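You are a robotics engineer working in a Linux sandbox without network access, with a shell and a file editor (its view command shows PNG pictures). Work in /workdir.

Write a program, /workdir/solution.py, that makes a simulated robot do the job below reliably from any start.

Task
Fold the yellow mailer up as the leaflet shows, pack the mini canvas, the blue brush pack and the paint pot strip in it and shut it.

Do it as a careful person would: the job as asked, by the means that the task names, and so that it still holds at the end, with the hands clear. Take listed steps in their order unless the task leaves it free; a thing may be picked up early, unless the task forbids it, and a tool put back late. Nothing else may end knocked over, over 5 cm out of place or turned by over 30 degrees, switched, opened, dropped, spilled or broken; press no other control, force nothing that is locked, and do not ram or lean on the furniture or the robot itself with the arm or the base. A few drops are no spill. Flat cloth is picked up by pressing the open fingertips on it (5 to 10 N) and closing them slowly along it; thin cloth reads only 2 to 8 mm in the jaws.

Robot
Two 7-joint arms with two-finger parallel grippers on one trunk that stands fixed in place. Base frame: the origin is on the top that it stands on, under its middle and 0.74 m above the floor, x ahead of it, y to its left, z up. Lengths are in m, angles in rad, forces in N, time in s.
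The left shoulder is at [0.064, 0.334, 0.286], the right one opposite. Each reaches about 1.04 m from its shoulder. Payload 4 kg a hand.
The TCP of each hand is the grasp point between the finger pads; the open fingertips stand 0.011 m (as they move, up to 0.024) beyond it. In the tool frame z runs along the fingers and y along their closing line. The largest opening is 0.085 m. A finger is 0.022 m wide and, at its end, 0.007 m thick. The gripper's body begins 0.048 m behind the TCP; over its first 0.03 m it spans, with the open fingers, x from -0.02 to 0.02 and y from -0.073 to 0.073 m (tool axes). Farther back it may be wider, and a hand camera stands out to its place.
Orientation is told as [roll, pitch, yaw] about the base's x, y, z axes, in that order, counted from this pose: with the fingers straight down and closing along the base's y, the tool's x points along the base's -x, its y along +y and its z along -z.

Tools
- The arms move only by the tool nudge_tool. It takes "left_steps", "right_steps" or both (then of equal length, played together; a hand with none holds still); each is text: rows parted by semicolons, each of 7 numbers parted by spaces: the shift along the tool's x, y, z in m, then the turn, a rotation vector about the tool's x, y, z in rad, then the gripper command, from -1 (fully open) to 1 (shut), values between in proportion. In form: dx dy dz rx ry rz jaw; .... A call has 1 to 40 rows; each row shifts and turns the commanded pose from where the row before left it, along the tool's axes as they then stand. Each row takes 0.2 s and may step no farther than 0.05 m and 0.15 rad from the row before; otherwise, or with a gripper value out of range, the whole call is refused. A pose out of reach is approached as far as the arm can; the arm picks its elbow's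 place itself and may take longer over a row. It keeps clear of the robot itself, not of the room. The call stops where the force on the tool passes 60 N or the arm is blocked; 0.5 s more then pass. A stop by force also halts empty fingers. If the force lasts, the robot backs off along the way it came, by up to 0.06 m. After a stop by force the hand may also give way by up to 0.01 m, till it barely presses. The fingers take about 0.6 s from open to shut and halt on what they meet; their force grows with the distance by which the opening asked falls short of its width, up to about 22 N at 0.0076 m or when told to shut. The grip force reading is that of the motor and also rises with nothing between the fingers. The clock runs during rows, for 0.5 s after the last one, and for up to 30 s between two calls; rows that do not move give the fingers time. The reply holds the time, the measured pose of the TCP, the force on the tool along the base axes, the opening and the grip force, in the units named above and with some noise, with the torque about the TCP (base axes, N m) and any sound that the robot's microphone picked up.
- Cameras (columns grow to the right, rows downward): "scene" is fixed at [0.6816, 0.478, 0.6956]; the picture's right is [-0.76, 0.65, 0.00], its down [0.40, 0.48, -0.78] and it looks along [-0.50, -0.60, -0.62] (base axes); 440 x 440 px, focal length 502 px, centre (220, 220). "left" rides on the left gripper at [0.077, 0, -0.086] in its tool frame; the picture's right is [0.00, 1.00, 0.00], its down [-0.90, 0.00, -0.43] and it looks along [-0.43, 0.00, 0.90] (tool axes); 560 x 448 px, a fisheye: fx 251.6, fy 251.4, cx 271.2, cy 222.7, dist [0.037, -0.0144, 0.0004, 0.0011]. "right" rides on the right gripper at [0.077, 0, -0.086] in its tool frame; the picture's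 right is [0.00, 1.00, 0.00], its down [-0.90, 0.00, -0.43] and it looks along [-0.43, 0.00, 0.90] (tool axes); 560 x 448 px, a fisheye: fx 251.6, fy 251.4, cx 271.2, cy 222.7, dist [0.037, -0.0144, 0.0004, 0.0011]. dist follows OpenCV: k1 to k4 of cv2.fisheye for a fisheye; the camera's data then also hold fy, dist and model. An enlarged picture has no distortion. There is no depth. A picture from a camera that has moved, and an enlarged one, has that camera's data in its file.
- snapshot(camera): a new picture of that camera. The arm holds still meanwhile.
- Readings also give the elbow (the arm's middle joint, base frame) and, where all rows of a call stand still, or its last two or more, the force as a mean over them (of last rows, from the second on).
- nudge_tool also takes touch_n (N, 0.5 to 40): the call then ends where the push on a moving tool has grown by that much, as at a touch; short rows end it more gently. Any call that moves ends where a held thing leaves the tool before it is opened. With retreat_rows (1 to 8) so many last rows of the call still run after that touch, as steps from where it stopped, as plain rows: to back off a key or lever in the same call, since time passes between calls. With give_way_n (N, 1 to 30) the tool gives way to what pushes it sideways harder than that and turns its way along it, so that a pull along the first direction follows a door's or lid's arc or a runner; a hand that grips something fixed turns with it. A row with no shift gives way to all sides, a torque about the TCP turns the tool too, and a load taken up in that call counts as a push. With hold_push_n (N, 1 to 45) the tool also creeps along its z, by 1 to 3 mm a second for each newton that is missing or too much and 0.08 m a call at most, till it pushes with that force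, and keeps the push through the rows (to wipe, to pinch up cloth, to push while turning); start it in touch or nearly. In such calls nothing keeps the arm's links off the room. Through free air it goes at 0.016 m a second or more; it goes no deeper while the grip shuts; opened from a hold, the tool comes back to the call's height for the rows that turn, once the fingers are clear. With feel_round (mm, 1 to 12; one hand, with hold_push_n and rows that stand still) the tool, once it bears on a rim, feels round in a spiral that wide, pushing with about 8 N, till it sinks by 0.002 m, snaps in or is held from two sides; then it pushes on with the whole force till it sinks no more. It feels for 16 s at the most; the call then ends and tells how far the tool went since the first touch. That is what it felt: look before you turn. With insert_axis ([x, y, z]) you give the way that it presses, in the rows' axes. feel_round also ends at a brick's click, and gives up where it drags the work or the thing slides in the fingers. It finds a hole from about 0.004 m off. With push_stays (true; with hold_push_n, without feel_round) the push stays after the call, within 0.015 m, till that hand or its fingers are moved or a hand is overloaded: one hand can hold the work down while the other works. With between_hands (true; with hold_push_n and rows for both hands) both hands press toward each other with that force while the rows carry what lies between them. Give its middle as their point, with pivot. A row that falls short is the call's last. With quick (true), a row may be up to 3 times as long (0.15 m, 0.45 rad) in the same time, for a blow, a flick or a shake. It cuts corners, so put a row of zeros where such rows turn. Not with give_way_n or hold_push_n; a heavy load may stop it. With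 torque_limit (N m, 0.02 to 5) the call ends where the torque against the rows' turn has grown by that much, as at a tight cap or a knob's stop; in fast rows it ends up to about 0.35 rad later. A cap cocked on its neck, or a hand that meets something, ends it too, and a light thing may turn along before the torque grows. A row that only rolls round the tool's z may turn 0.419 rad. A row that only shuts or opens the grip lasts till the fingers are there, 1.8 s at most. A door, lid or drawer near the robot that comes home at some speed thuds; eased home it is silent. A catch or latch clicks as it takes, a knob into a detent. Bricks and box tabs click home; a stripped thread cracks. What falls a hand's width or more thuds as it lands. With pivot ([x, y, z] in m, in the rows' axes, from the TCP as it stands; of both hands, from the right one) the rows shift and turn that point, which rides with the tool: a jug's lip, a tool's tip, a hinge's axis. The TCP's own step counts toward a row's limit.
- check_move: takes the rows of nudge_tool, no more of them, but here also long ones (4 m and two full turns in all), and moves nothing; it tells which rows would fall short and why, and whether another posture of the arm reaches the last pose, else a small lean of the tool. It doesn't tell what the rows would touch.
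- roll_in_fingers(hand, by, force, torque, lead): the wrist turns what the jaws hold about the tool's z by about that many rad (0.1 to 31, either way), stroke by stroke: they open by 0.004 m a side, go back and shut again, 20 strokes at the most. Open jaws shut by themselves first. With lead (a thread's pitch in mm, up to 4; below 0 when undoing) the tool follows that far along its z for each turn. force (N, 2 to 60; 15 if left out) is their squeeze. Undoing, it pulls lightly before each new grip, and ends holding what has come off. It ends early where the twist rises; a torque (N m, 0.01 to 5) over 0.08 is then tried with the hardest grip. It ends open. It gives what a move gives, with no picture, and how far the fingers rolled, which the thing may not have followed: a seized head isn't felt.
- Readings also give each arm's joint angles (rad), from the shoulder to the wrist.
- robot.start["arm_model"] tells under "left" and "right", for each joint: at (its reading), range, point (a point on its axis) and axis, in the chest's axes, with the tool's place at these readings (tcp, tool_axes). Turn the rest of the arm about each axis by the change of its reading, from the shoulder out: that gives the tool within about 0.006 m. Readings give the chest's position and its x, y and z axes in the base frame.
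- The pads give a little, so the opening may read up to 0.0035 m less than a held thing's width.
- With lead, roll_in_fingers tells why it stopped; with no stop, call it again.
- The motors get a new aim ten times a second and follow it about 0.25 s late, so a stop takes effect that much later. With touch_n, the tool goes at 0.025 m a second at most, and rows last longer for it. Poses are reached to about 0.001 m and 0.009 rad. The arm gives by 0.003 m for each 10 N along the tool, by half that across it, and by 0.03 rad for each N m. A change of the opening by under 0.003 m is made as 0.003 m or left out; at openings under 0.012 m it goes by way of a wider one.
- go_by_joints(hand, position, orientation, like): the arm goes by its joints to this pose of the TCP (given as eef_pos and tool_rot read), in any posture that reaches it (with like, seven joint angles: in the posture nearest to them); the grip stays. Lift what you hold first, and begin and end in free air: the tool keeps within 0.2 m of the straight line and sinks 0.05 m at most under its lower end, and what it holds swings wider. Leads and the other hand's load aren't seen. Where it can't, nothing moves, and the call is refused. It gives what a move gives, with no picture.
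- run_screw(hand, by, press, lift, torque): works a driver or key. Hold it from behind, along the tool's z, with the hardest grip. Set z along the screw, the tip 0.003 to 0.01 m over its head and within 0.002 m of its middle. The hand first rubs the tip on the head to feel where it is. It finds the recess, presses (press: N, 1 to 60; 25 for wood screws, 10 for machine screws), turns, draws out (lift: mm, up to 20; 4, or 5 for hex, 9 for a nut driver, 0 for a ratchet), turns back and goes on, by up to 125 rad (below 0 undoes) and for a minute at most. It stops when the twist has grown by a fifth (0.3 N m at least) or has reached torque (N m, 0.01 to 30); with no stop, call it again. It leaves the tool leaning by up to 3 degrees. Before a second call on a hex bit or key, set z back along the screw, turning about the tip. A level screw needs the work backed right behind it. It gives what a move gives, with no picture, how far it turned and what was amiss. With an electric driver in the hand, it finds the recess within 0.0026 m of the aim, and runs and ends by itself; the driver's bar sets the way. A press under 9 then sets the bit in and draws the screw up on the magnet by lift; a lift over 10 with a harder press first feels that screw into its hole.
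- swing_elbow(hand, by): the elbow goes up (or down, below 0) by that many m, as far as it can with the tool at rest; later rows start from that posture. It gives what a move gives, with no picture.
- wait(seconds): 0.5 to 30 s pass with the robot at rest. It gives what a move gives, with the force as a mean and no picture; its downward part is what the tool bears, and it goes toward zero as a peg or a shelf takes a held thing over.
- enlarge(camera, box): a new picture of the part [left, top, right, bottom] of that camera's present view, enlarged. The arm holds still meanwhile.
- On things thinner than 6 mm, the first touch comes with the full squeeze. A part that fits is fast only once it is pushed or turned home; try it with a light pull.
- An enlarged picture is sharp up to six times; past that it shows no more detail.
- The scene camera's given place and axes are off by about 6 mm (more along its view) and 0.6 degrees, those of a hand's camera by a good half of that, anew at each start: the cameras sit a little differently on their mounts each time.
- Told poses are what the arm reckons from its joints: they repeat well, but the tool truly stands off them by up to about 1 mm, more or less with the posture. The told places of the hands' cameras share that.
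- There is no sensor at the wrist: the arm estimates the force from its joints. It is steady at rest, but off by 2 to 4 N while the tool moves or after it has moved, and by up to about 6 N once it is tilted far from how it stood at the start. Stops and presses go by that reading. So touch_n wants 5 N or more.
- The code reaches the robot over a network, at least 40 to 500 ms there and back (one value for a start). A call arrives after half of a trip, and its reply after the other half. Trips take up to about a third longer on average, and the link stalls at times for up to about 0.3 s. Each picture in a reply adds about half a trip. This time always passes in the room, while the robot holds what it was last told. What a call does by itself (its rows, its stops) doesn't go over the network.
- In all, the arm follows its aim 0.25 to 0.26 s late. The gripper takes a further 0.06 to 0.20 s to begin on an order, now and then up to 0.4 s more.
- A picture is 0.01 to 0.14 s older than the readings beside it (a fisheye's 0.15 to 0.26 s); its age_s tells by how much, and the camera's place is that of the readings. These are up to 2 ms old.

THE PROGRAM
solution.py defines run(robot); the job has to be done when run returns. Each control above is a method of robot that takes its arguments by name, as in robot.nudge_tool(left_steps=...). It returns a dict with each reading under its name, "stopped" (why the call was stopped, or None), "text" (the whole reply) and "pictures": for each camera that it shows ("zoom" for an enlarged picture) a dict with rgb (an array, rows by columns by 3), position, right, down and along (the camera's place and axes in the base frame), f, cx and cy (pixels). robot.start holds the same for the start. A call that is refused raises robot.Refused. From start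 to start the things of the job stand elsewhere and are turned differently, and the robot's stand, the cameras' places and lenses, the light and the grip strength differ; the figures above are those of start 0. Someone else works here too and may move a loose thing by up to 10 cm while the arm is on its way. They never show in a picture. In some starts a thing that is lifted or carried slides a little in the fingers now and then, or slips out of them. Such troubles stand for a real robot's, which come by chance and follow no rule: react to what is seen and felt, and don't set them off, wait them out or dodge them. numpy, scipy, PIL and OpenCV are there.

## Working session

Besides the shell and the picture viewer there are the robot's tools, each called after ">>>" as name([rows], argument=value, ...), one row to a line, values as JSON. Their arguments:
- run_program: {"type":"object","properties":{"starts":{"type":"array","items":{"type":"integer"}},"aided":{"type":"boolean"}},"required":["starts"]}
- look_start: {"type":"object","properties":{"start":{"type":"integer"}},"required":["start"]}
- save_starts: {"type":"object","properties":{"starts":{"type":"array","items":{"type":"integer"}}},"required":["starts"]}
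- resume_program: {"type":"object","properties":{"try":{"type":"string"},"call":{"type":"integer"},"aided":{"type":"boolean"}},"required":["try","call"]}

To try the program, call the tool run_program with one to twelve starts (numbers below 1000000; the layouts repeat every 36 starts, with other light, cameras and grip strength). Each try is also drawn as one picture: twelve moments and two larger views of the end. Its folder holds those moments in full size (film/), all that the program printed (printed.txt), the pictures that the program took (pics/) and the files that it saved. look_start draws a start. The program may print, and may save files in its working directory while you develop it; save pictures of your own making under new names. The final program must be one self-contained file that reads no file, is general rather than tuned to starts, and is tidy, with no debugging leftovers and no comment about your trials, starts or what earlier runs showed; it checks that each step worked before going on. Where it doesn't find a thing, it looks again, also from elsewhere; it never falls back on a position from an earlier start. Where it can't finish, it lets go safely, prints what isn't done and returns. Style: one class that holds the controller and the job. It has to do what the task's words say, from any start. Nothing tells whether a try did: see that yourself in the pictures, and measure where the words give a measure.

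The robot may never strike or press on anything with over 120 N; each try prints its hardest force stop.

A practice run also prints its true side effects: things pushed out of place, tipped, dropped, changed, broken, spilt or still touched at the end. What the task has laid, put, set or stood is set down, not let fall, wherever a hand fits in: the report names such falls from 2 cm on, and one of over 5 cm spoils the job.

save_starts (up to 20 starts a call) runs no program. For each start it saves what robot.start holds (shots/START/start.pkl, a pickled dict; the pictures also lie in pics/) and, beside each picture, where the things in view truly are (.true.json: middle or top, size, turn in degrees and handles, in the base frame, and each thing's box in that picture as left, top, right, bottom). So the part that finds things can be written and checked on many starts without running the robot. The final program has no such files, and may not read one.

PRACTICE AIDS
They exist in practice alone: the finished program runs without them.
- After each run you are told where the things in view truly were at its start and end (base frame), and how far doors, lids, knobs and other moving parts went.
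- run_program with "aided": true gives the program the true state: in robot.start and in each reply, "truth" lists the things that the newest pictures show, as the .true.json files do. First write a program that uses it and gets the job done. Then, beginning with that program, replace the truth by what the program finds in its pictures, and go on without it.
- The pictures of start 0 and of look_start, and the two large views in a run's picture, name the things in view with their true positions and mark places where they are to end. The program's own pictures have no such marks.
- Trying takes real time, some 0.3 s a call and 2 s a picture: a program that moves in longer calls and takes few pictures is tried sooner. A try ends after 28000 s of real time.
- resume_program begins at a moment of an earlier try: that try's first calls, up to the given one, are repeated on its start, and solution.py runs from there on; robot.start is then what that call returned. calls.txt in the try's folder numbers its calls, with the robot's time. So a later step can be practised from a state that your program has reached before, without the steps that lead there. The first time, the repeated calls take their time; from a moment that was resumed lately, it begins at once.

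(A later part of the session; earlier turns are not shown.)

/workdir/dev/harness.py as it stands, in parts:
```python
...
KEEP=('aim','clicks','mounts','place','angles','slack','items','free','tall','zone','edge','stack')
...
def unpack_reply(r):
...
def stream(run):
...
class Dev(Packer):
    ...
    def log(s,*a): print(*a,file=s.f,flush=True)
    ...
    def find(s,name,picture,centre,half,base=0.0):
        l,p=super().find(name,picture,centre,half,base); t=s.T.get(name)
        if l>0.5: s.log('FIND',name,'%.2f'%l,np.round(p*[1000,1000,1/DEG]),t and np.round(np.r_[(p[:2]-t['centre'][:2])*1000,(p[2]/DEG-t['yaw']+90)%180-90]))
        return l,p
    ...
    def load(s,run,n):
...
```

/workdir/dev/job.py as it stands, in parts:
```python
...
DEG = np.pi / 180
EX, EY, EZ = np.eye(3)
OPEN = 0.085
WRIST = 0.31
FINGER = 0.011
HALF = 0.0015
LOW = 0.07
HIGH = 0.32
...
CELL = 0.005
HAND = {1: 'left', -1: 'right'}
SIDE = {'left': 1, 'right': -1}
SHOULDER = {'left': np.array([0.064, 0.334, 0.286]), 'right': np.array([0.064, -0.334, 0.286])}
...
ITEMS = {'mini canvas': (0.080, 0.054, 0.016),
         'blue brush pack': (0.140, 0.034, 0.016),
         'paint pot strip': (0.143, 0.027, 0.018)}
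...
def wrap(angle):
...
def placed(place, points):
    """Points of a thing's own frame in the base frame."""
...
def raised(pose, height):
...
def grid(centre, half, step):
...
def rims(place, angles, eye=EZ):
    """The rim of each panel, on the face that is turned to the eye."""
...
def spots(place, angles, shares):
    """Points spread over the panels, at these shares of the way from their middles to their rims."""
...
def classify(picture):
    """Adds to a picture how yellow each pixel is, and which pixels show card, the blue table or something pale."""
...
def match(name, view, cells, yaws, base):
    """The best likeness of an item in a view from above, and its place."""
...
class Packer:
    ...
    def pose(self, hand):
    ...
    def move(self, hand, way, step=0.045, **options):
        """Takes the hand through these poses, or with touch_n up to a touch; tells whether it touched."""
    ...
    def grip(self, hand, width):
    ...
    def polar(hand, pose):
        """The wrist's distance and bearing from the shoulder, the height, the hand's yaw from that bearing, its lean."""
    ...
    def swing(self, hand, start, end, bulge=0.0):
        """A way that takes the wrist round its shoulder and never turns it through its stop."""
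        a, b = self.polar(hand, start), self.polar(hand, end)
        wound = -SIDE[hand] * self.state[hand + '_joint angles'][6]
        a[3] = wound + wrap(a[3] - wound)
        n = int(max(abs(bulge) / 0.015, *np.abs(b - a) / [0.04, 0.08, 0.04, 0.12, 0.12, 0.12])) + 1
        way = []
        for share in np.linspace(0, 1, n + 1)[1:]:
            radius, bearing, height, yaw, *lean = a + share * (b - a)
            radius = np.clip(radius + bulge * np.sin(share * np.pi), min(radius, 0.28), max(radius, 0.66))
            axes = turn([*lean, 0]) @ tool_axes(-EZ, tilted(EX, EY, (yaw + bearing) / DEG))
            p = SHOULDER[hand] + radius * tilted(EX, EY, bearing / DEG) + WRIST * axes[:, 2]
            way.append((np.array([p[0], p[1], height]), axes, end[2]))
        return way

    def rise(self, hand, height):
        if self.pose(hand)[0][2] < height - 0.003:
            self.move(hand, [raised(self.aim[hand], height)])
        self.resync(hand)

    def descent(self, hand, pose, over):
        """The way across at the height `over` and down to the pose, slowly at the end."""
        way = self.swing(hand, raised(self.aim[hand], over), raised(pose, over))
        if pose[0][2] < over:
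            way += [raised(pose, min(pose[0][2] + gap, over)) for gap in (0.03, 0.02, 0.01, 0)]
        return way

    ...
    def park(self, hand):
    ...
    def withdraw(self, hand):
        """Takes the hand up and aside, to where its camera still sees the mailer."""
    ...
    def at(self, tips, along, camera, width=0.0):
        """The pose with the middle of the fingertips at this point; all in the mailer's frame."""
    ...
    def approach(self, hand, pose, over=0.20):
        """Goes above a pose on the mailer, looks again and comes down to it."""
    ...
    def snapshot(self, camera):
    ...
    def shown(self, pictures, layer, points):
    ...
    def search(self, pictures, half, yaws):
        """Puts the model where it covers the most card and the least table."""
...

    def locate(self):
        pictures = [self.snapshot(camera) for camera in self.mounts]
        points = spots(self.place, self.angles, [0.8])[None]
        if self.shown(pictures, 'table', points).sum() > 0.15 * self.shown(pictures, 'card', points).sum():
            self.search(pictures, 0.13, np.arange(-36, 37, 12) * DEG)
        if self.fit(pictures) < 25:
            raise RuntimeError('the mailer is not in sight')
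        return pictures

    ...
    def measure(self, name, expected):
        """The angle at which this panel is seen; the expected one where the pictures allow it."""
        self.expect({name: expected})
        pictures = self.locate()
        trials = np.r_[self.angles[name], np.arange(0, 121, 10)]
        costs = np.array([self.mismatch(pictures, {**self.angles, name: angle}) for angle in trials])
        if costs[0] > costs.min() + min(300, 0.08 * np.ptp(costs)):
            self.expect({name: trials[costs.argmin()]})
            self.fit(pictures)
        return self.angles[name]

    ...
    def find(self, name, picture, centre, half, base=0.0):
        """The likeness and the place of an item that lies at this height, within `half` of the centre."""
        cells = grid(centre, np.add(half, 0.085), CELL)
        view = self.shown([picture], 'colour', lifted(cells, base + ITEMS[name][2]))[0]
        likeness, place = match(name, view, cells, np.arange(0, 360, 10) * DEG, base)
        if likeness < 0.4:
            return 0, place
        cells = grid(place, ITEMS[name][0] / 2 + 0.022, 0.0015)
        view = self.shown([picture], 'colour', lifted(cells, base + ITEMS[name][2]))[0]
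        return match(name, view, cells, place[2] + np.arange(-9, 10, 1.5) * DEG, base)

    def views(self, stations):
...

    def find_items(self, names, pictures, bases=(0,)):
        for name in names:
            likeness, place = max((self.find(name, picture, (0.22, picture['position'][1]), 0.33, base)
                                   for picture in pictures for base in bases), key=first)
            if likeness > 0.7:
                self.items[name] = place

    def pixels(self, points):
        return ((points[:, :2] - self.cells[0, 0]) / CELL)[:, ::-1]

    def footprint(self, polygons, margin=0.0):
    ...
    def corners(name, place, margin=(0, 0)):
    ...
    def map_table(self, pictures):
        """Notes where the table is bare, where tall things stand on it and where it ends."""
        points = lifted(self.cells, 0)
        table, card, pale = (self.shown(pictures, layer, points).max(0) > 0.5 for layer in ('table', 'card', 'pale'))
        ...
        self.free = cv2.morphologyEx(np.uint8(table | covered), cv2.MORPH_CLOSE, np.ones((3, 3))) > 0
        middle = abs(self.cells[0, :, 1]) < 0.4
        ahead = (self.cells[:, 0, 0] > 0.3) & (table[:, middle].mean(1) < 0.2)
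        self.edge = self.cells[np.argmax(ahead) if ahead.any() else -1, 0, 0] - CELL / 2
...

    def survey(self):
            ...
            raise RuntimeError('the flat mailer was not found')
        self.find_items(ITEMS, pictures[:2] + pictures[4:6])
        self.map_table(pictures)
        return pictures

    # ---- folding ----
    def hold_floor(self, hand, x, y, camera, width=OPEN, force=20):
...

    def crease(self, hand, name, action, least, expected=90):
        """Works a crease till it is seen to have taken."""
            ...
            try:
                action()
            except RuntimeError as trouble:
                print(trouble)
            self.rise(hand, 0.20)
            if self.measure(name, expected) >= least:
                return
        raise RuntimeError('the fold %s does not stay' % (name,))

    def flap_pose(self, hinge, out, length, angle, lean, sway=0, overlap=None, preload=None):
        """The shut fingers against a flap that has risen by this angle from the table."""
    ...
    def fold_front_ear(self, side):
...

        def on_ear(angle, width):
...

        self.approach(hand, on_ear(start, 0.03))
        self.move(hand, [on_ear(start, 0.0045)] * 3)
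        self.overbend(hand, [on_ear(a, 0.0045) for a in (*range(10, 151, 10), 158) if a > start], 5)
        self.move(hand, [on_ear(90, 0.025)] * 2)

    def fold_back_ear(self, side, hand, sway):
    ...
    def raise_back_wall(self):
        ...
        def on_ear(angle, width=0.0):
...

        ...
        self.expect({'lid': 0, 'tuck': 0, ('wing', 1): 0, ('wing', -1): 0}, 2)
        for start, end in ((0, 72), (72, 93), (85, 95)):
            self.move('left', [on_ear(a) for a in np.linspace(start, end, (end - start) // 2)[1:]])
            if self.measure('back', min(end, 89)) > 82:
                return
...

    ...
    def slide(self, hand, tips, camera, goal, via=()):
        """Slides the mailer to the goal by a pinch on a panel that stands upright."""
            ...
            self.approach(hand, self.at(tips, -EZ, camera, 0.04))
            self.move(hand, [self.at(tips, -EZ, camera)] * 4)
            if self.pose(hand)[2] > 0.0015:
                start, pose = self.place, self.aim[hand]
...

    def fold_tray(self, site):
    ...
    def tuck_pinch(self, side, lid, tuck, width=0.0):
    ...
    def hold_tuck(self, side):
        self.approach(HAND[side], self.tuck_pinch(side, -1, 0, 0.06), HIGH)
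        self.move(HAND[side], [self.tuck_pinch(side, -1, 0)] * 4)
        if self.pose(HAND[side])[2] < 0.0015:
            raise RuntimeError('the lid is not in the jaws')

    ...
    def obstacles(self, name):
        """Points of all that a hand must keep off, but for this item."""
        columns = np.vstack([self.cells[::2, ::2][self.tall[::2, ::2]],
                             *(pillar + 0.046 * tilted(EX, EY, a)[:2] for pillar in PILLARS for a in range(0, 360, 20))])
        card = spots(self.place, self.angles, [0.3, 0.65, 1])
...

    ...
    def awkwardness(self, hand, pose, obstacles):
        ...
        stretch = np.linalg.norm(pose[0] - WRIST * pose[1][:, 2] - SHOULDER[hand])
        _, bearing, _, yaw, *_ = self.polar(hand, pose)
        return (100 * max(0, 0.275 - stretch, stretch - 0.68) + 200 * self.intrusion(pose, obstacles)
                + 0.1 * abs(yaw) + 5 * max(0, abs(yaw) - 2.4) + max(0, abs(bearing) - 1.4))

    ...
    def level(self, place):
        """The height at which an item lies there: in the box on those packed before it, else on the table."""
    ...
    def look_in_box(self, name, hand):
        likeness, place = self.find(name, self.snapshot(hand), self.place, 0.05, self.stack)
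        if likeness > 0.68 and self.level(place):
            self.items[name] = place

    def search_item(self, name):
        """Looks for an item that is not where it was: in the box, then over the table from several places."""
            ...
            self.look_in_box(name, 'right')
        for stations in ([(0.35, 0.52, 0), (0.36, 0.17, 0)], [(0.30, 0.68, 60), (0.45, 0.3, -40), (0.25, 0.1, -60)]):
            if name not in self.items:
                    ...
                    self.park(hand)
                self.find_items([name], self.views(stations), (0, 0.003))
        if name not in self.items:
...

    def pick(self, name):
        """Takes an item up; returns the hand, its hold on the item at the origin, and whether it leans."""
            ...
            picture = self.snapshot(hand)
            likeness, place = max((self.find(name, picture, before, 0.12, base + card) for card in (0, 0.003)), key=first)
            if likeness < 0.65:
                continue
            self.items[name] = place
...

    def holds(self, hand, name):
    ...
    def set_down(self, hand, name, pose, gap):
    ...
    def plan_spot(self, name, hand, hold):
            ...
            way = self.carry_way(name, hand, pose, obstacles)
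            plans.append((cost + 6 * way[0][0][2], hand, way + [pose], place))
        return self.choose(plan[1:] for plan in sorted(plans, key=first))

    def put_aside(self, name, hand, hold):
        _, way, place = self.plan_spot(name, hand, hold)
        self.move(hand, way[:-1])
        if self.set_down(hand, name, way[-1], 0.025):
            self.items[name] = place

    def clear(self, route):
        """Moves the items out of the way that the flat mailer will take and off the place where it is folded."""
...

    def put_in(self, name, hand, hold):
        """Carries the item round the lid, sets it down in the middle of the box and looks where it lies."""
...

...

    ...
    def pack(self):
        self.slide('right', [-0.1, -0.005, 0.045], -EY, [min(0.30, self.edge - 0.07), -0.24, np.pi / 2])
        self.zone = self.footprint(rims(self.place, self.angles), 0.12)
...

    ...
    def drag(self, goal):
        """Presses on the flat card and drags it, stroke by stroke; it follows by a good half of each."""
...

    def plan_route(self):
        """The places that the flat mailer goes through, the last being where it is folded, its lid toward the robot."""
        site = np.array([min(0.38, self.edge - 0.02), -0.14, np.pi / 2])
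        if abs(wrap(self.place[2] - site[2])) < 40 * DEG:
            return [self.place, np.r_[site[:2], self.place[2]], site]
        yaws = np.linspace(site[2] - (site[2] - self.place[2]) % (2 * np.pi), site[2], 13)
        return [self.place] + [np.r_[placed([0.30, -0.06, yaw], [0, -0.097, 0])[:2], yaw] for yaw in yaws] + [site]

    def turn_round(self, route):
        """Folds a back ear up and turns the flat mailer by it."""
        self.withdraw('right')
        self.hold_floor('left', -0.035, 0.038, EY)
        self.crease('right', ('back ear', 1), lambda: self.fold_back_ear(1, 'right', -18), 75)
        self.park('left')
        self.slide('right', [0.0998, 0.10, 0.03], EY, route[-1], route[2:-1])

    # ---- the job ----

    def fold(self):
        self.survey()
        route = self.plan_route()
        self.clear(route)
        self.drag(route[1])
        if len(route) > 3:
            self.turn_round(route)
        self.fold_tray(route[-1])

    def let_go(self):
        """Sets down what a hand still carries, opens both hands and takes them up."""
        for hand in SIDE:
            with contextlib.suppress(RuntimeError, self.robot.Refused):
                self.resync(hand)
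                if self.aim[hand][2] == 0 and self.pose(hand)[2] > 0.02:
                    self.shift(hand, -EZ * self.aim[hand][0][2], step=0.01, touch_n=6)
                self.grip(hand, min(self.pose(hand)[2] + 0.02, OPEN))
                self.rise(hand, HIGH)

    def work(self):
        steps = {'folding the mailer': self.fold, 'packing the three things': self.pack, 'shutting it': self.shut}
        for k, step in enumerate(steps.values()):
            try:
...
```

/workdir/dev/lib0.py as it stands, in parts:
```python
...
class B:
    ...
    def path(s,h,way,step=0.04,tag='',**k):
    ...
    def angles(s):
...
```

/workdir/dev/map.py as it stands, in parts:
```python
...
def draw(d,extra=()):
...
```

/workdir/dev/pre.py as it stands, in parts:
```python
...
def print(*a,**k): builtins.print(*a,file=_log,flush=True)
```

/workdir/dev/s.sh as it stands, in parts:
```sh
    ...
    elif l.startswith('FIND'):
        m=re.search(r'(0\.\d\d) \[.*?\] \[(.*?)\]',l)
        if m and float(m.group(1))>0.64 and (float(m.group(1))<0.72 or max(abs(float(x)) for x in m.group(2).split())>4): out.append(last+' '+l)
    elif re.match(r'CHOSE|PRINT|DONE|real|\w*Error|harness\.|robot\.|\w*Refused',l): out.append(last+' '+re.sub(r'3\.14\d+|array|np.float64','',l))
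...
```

```bash
cd /workdir; python - <<'E'
s=open('dev/job.py').read()
def rep(a,b):
    global s
    assert s.count(a)==1,(s.count(a),a)
    s=s.replace(a,b)
# swing: stay off the wall
rep('''        """A way that takes the wrist round its shoulder and never turns it through its stop."""''',
    '''        """A way that takes the wrist round its shoulder, not far ahead, and never turns it through its stop."""''')
rep('''        way = []
        for share in np.linspace(0, 1, n + 1)[1:]:''','''        way, limit = [], max(0.5, start[0][0], end[0][0])
        for share in np.linspace(0, 1, n + 1)[1:]:''')
rep('''            way.append((np.array([p[0], p[1], height]), axes, end[2]))''','''            way.append((np.array([min(p[0], limit), p[1], height]), axes, end[2]))''')
rep('''    def rise(self, hand, height):
        if self.pose''','''    def rise(self, hand, height):
        """Takes the hand straight up to this height, or as high as the arm reaches there."""
        p, axes, _ = self.aim[hand]
        wrist = p - WRIST * axes[:, 2] - SHOULDER[hand]
        height = min(height, p[2] - wrist[2] + np.sqrt(max(0, REACH ** 2 - wrist[:2] @ wrist[:2])))
        if self.pose''')
rep('WRIST = 0.31\n','WRIST = 0.31\nREACH = 0.72\n')
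rep('way = self.swing(hand, raised(self.aim[hand], over), raised(pose, over))','way = self.swing(hand, self.aim[hand], raised(pose, over))')
# locate / measure
rep('''    def locate(self):
        pictures = [self.snapshot(camera) for camera in self.mounts]
        points = spots(self.place, self.angles, [0.8])[None]
        if self.shown(pictures, 'table', points).sum() > 0.15 * self.shown(pictures, 'card', points).sum():
            self.search(pictures, 0.13, np.arange(-36, 37, 12) * DEG)''','''    def locate(self, loose=True):
        pictures = [self.snapshot(camera) for camera in self.mounts]
        points = spots(self.place, self.angles, [0.8])[None]
        if loose and self.shown(pictures, 'table', points).sum() > 0.15 * self.shown(pictures, 'card', points).sum():
            self.search(pictures, 0.13, np.arange(-48, 49, 12) * DEG)''')
rep('''        pictures = self.locate()
        trials''','''        pictures = self.locate(loose=False)
        trials''')
rep('min(300, 0.08 * np.ptp(costs))','np.clip(0.08 * np.ptp(costs), 100, 300)')
# item likeness
rep('''        """The likeness and the place of an item that lies at this height, within `half` of the centre."""''',
    '''        """How surely and where an item is seen within `half` of the centre, lying at this height; 1 is sure enough."""''')
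rep('''        return match(name, view, cells, place[2] + np.arange(-9, 10, 1.5) * DEG, base)
''','''        likeness, place = match(name, view, cells, place[2] + np.arange(-9, 10, 1.5) * DEG, base)
        return likeness / (0.58 if name == 'blue brush pack' and not base else 0.7), place
''')
rep('''            likeness, place = max((self.find(name, picture, (0.22, picture['position'][1]), 0.33, base)
                                   for picture in pictures for base in bases), key=first)
            if likeness > 0.7:''','''            sure, place = max((self.find(name, picture, (0.25, picture['position'][1]), 0.35, base)
                               for picture in pictures for base in bases), key=first)
            if sure > 1:''')
rep('''        likeness, place = self.find(name, self.snapshot(hand), self.place, 0.05, self.stack)
        if likeness > 0.68 and self.level(place):''','''        sure, place = self.find(name, self.snapshot(hand), self.place, 0.05, self.stack)
        if sure > 0.97 and self.level(place):''')
rep('''            likeness, place = max((self.find(name, picture, before, 0.12, base + card) for card in (0, 0.003)), key=first)
            if likeness < 0.65:
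                continue''','''            sure, place, base = max(((*self.find(name, picture, before, 0.12, height), height)
                                     for height in ([base] if base else [0, 2 * HALF])), key=first)
            if sure < 0.93:
                continue''')
rep('''        for stations in ([(0.35, 0.52, 0), (0.36, 0.17, 0)], [(0.30, 0.68, 60), (0.45, 0.3, -40), (0.25, 0.1, -60)]):''',
    '''        for stations in ([(0.2, 0.62, 0), (0.36, 0.17, 0)], [(0.35, 0.68, 60), (0.45, 0.35, -40), (0.25, 0.1, -60)]):''')
rep("self.find_items([name], self.views(stations), (0, 0.003))","self.find_items([name], self.views(stations), (0, 2 * HALF))")
# table edge
rep('''        middle = abs(self.cells[0, :, 1]) < 0.4
        ahead = (self.cells[:, 0, 0] > 0.3) & (table[:, middle].mean(1) < 0.2)''','''        ahead = (self.cells[:, 0, 0] > 0.3) & (table[:, abs(self.cells[0, :, 1]) < 0.7].mean(1) < 0.1)''')
rep('''        self.find_items(ITEMS, pictures[:2] + pictures[4:6])
        self.map_table(pictures)
        return pictures
''','''        self.account(pictures[:2] + pictures[4:6])
        self.map_table(pictures)
''')
rep('''    def pick(self, name):''','''    def account(self, pictures):
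        """Notes where the items are seen and looks for those whose place is not known."""
        self.find_items(ITEMS, pictures, (0, 2 * HALF))
        for name in ITEMS:
            if name not in self.items:
                self.search_item(name)

    def pick(self, name):''')
# crease
rep('''            try:
                action()
            except RuntimeError as trouble:
                print(trouble)
            self.rise(hand, 0.20)
            if self.measure(name, expected) >= least:''','''            try:
                action()
                guess = expected
            except RuntimeError as trouble:
                print('Trying the fold again: %s.' % trouble)
                guess = self.angles[name]
                self.grip(hand, max(self.aim[hand][2], 0.02))
            self.rise(hand, 0.20)
            if self.measure(name, guess) >= least:''')
rep('''        self.approach(hand, on_ear(start, 0.03))
        self.move(hand, [on_ear(start, 0.0045)] * 3)
''','''        self.approach(hand, on_ear(start, 0.05))
        if not self.pinch(hand, on_ear(start, 0)):
            raise RuntimeError('the ear is not in the jaws')
        self.move(hand, [on_ear(start, 0.0045)] * 3)
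''')
rep('''    def crease(self, hand''','''    def pinch(self, hand, pose):
        """Shuts the jaws at this pose; tells whether there is card between them."""
        self.move(hand, [pose] * 4)
        return self.pose(hand)[2] > 0.0015

    def crease(self, hand''')
rep('''            self.move(hand, [self.at(tips, -EZ, camera)] * 4)
            if self.pose(hand)[2] > 0.0015:''','''            if self.pinch(hand, self.at(tips, -EZ, camera)):''')
rep('''        self.move(HAND[side], [self.tuck_pinch(side, -1, 0)] * 4)
        if self.pose(HAND[side])[2] < 0.0015:''','''        if not self.pinch(HAND[side], self.tuck_pinch(side, -1, 0)):''')
rep('''        for start, end in ((0, 72), (72, 93), (85, 95)):''','''        for start, end, expected in ((0, 72, 57), (72, 93, 89), (85, 95, 89)):''')
rep("self.measure('back', min(end, 89)) > 82","self.measure('back', expected) > 82")
# obstacles
rep('''        columns = np.vstack([self.cells[::2, ::2][self.tall[::2, ::2]],
''','''        columns = np.vstack([self.cells[::2, ::2][self.tall[::2, ::2]], grid((max(self.edge, 0.6) + 0.04, 0), (0, 0.9), 0.02)[0],
''')
rep('''        _, bearing, _, yaw, *_ = self.polar(hand, pose)
        return (100 * max(0, 0.275 - stretch, stretch - 0.68) + 200''','''        crowding = 0.2 - np.linalg.norm((pose[0] - SHOULDER[HAND[-SIDE[hand]]])[:2])
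        _, bearing, _, yaw, *_ = self.polar(hand, pose)
        return (100 * max(0, 0.275 - stretch, stretch - 0.63, crowding) + 200''')
rep('''            plans.append((cost + 6 * way[0][0][2], hand, way + [pose], place))''','''            plans.append((cost + 6 * way[0][0][2], hand, way + [pose, raised(pose, HIGH)], place))''')
rep('''        self.move(hand, way[:-1])
        if self.set_down(hand, name, way[-1], 0.025):''','''        self.move(hand, way[:-2])
        if self.holds(hand, name) and self.set_down(hand, name, way[-2], 0.025):''')
a=s.index('    def clear(self, route):'); b=s.index('    def put_in(')
s=s[:a]+s[b:]
a=s.index('    def plan_route(self):'); b=s.index('    def let_go(')
s=s[:a]+'''    def plan_route(self):
        """The places that the flat mailer goes through, the last being where it is folded, its lid toward the robot."""
        x, y = self.cells[self.tall].T
        beside = y[(abs(x - 0.4) < 0.1) & (x < self.edge - 0.03) & (y > 0)].min(initial=1)
        site = np.array([min(0.38, self.edge - 0.02), np.clip(beside - 0.36, -0.28, -0.14), np.pi / 2])
        if abs(wrap(self.place[2] - site[2])) < 40 * DEG:
            return [self.place, np.r_[site[:2], self.place[2]], site]
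        route = [self.place]
        for yaw in np.linspace(wrap(self.place[2]), site[2], 13):
            ahead = min(0.33 + 0.17 * max(0, -np.cos(yaw)) * (yaw < 0), self.edge - 0.09)
            route.append(np.r_[placed([ahead, site[1] + 0.08, yaw], [0, -0.097, 0])[:2], yaw])
        return route + [site]

    def clear(self, whole):
        """Moves the items off the flat mailer's route, or off its first leg; returns the route."""
        def swept(route):
            return [rim for a, b in zip(route, route[1:]) for place in np.linspace(a, b, 8) for rim in rims(place, self.angles)]

        for _ in range(10):
            for hand in SIDE:
                self.withdraw(hand)
            self.account(self.locate()[:2])
            route = self.plan_route()
            hands = placed(route[-1], [[x, y, 0] for x, y in ((0.31, 0.04), (-0.31, 0.04), (-0.31, -0.04), (0.31, -0.04))])
            self.zone = self.footprint(swept(route) + [hands], 0.02)
            needed = self.zone if whole else self.footprint(swept(route[:2]), 0.02)
            names = [name for name in ITEMS if (self.footprint([self.corners(name, self.items[name])]) & needed).any()]
            if not names:
                return route
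            self.put_aside(names[0], *self.pick(names[0])[:2])
        raise RuntimeError('the working place could not be cleared')

    def turn_round(self, route):
        """Folds a back ear up and turns the flat mailer by it."""
        lid = 1 if np.sin(self.place[2]) < 0 else -1
        side = 1 if lid > 0 or np.cos(self.place[2]) > 0 else -1
        hand, other = HAND[-lid * side], HAND[lid * side]
        self.withdraw(hand)
        self.hold_floor(other, -side * 0.035, 0.038, lid * EY)
        self.crease(hand, ('back ear', side), lambda: self.fold_back_ear(side, hand, -18 * lid), 75)
        self.park(other)
        self.slide(hand, [side * 0.0998, 0.10, 0.03], lid * EY, route[-1], route[2:-1])

    # ---- the job ----

    def fold(self):
        self.survey()
        for whole in (False, True):
            route = self.clear(whole)
            self.drag(route[1])
        if len(route) > 3:
            self.turn_round(route)
        self.fold_tray(route[-1])

'''+s[b:]
rep("self.slide('right', [-0.1, -0.005, 0.045], -EY, [min(0.30, self.edge - 0.07), -0.24, np.pi / 2])","self.slide('right', [-0.1, -0.005, 0.045], -EY, [min(0.30, self.edge - 0.07), -0.24, np.pi / 2])")
open('dev/job.py','w').write(s)
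h=open('dev/harness.py').read()
h=h.replace("if l>0.5: s.log('FIND'","if l>0.8: s.log('FIND'")
open('dev/harness.py','w').write(h)
t=open('dev/s.sh').read()
t=t.replace(r"re.search(r'(0\.\d\d) \[",r"re.search(r'(\d\.\d\d) \[").replace("float(m.group(1))>0.64 and (float(m.group(1))<0.72 or max(abs(float(x)) for x in m.group(2).split())>4)","float(m.group(1))>0.97 and max(abs(float(x)) for x in m.group(2).split())>9")
open('dev/s.sh','w').write(t)
E
cat > dev/t1.py <<'E'
import sys; sys.path.insert(0,'/workdir/dev')
from harness import *
from map import draw
ims=[]
for run in sys.argv[1:]:
    d=pickle.load(open('/workdir/dev/states/%s_s.pkl'%run,'rb'))
    P=Packer.__new__(Packer); P.cells=grid((0.27,0),(0.45,0.95),CELL)
    for a in KEEP: setattr(P,a,d[a])
    pics=[]
    for rec in stream(run)[:30]:
        if rec[0]=='snapshot' and len(pics)<8:
            (cam,p),=unpack_reply(rec[1])['pictures'].items(); pics.append(classify(dict(p,camera=cam)))
    e=P.edge; P.map_table(pics); r=P.plan_route()
    print(run,e,P.edge,r[1],r[-1])
    P.zone=P.footprint([rim for a,b in zip(r,r[1:]) for pl in np.linspace(a,b,8) for rim in rims(pl,P.angles)])
    ims.append(draw({a:getattr(P,a) for a in KEEP}))
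cv2.imwrite('/tmp/m.png',cv2.resize(np.vstack([np.hstack(ims[i:i+2]) for i in range(0,len(ims),2)]),None,fx=1.5,fy=1.5))
E
python dev/t1.py 044_start37 044_start40 044_start43 044_start44 044_start49 044_start60 044_start66 044_start69
```

```text
044_start37 0.3625 0.3625 [ 0.3425 -0.14    1.4021] [ 0.3425 -0.14    1.5708]
044_start40 0.6425000000000001 0.6425000000000001 [ 0.2477 -0.0518 -1.6552] [ 0.38   -0.14    1.5708]
044_start43 0.40750000000000003 0.40750000000000003 [ 0.38   -0.14    1.6015] [ 0.38   -0.14    1.5708]
044_start44 0.4575 0.6425000000000001 [ 0.38   -0.28    1.6404] [ 0.38   -0.28    1.5708]
044_start49 0.6425000000000001 0.6425000000000001 [ 0.2478 -0.1115 -1.0114] [ 0.38   -0.14    1.5708]
044_start60 0.40750000000000003 0.40750000000000003 [ 0.38   -0.14    1.1684] [ 0.38   -0.14    1.5708]
044_start66 0.40750000000000003 0.40750000000000003 [ 0.38   -0.14    1.2455] [ 0.38   -0.14    1.5708]
044_start69 0.3575 0.6425000000000001 [ 0.233  -0.198  -1.5394] [ 0.38   -0.275   1.5708]
```

View /tmp/m.png

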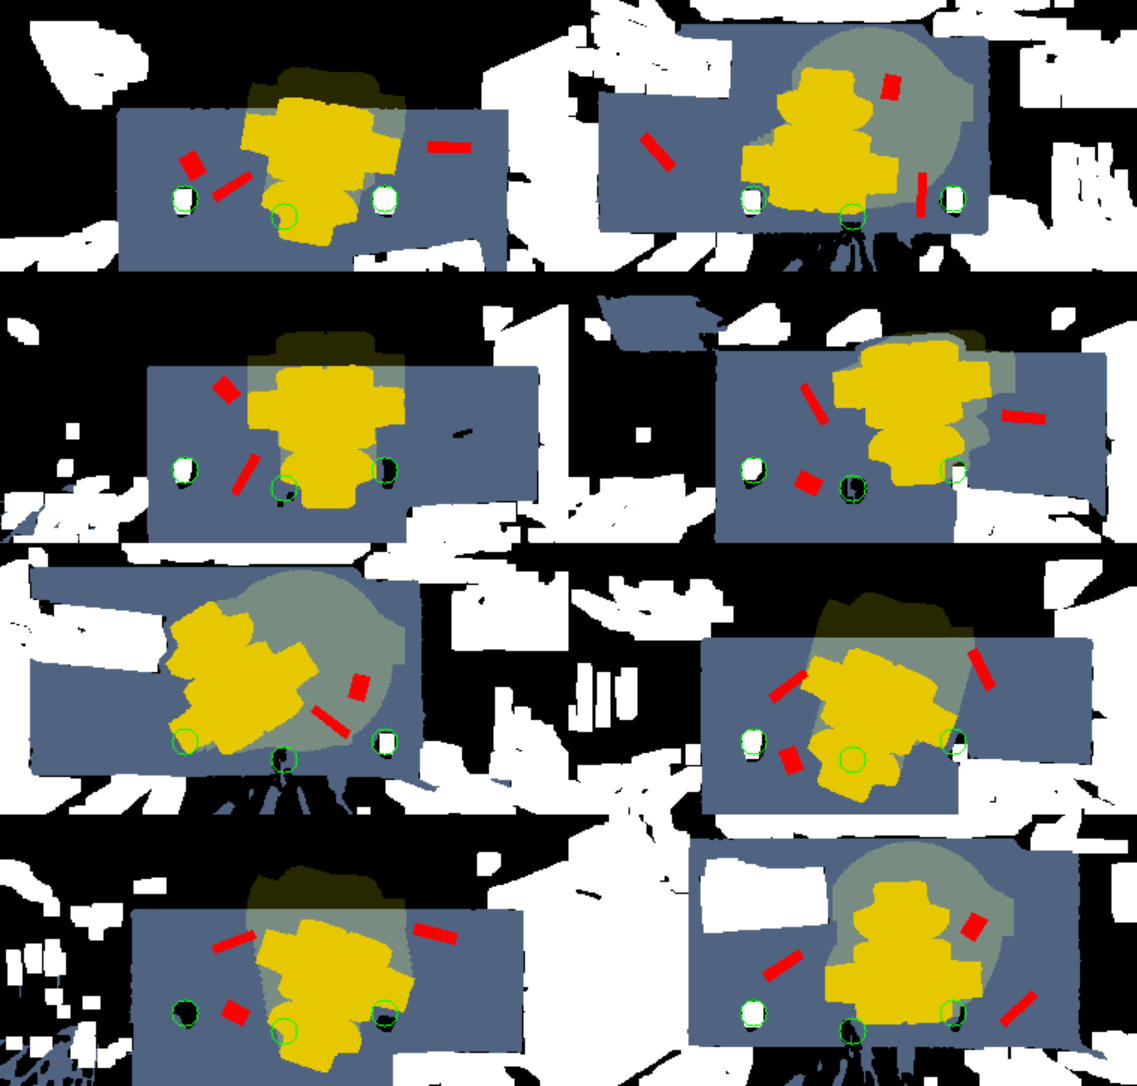

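```bash
cd /workdir; python - <<'E'
s=open('dev/job.py').read()
def rep(a,b):
    global s
    assert s.count(a)==1,(s.count(a),a)
    s=s.replace(a,b)
rep('''        ahead = (self.cells[:, 0, 0] > 0.3) & (table[:, abs(self.cells[0, :, 1]) < 0.7].mean(1) < 0.1)''',
'''        middle, floor = abs(self.cells[0, :, 1]) < 0.4, ~(table | card | pale | covered)
        ahead = (self.cells[:, 0, 0] > 0.3) & (table[:, middle].sum(1) <= floor[:, middle].sum(1) + 3)''')
open('dev/job.py','w').write(s)
E
python dev/t1.py 044_start37 044_start40 044_start43 044_start44 044_start49 044_start60 044_start66 044_start69; cat solution.py
```

```text
044_start37 0.3625 0.3625 [ 0.3425 -0.14    1.4021] [ 0.3425 -0.14    1.5708]
044_start40 0.6425000000000001 0.6425000000000001 [ 0.2477 -0.0518 -1.6552] [ 0.38   -0.14    1.5708]
044_start43 0.40750000000000003 0.40750000000000003 [ 0.38   -0.14    1.6015] [ 0.38   -0.14    1.5708]
044_start44 0.4575 0.4575 [ 0.38   -0.14    1.6404] [ 0.38   -0.14    1.5708]
044_start49 0.6425000000000001 0.6425000000000001 [ 0.2478 -0.1115 -1.0114] [ 0.38   -0.14    1.5708]
044_start60 0.40750000000000003 0.40750000000000003 [ 0.38   -0.14    1.1684] [ 0.38   -0.14    1.5708]
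044_start66 0.40750000000000003 0.40750000000000003 [ 0.38   -0.14    1.2455] [ 0.38   -0.14    1.5708]
044_start69 0.3575 0.6425000000000001 [ 0.233  -0.198  -1.5394] [ 0.38   -0.275   1.5708]
import sys; sys.path.insert(0,'/workdir/dev')
from harness import *
def run(robot):
    Dev(robot).go()
```

```bash
cd /workdir; cat > dev/t2.py <<'E'
import sys; sys.path.insert(0,'/workdir/dev')
from harness import *
for run in sys.argv[1:]:
    d=pickle.load(open('/workdir/dev/states/%s_s.pkl'%run,'rb'))
    P=Packer.__new__(Packer)
    for a in KEEP: setattr(P,a,d[a])
    pics=[]
    for rec in stream(run)[:30]:
        if rec[0]=='snapshot' and len(pics)<8:
            (cam,p),=unpack_reply(rec[1])['pictures'].items(); pics.append(classify(dict(p,camera=cam)))
    t0=time.time(); o=''
    for n in ITEMS:
        tr=np.array(d['T'][n]['centre'][:2]); good=[0];bad=[(0,0)]
        for p in pics[:2]+pics[4:6]:
            for b in (0,0.003):
                l,pl=P.find(n,p,(0.25,p['position'][1]),0.35,b)
                good.append(l) if np.linalg.norm(pl[:2]-tr)<0.02 else bad.append((l,b))
        o+=' | %s %.2f false %.2f@%g'%(n.split()[1],max(good),*max(bad))
    print(run,o,round(time.time()-t0,1),flush=True)
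E
python dev/t2.py 044_start37 044_start40 044_start43 044_start44 044_start49 044_start60 044_start66 044_start69
```

```text
044_start37  | canvas 1.30 false 0.79@0.003 | brush 1.35 false 0.96@0 | pot 1.26 false 0.89@0.003 13.0
044_start40  | canvas 1.37 false 0.84@0.003 | brush 1.25 false 0.74@0.003 | pot 1.24 false 0.81@0.003 12.3
044_start43  | canvas 1.31 false 0.85@0.003 | brush 1.17 false 0.85@0.003 | pot 1.24 false 0.78@0 13.9
044_start44  | canvas 1.32 false 0.91@0.003 | brush 1.38 false 0.98@0.003 | pot 1.34 false 0.87@0 14.3
044_start49  | canvas 1.31 false 0.88@0 | brush 1.06 false 0.80@0.003 | pot 1.23 false 0.86@0.003 13.9
044_start60  | canvas 1.30 false 0.84@0 | brush 1.37 false 0.85@0.003 | pot 1.06 false 0.86@0.003 15.9
044_start66  | canvas 1.26 false 0.84@0.003 | brush 1.57 false 0.85@0.003 | pot 1.30 false 0.84@0.003 15.9
044_start69  | canvas 1.36 false 0.80@0.003 | brush 1.30 false 0.85@0.003 | pot 1.12 false 0.81@0.003 14.5
```

```bash
cd /workdir; python - <<'E'
s=open('dev/job.py').read()
def rep(a,b):
    global s
    assert s.count(a)==1,(s.count(a),a)
    s=s.replace(a,b)
a=s.index('    def find_items('); b=s.index('    def pixels(')
s=s[:a]+'''    def find_item(self, name, pictures):
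        """Looks for an item on the table or the flat card: round its last place if it has one, else everywhere."""
        def region(picture):
            return (self.items[name], 0.12) if name in self.items else ((0.25, picture['position'][1]), 0.35)

        sure, place = max((self.find(name, picture, *region(picture), base)
                           for picture in pictures for base in (0, 2 * HALF)), key=first)
        if sure > 1:
            self.items[name] = place

'''+s[b:]
rep("self.find_items([name], self.views(stations), (0, 2 * HALF))","self.find_item(name, self.views(stations))")
rep('''        self.find_items(ITEMS, pictures, (0, 2 * HALF))
        for name in ITEMS:
''','''        for name in ITEMS:
            self.find_item(name, pictures)
''')
open('dev/job.py','w').write(s)
E
python -c "
import sys; sys.path.insert(0,'dev'); import harness"; cp dev/job.py dev/job_045.py
```

```text
(no output)
```

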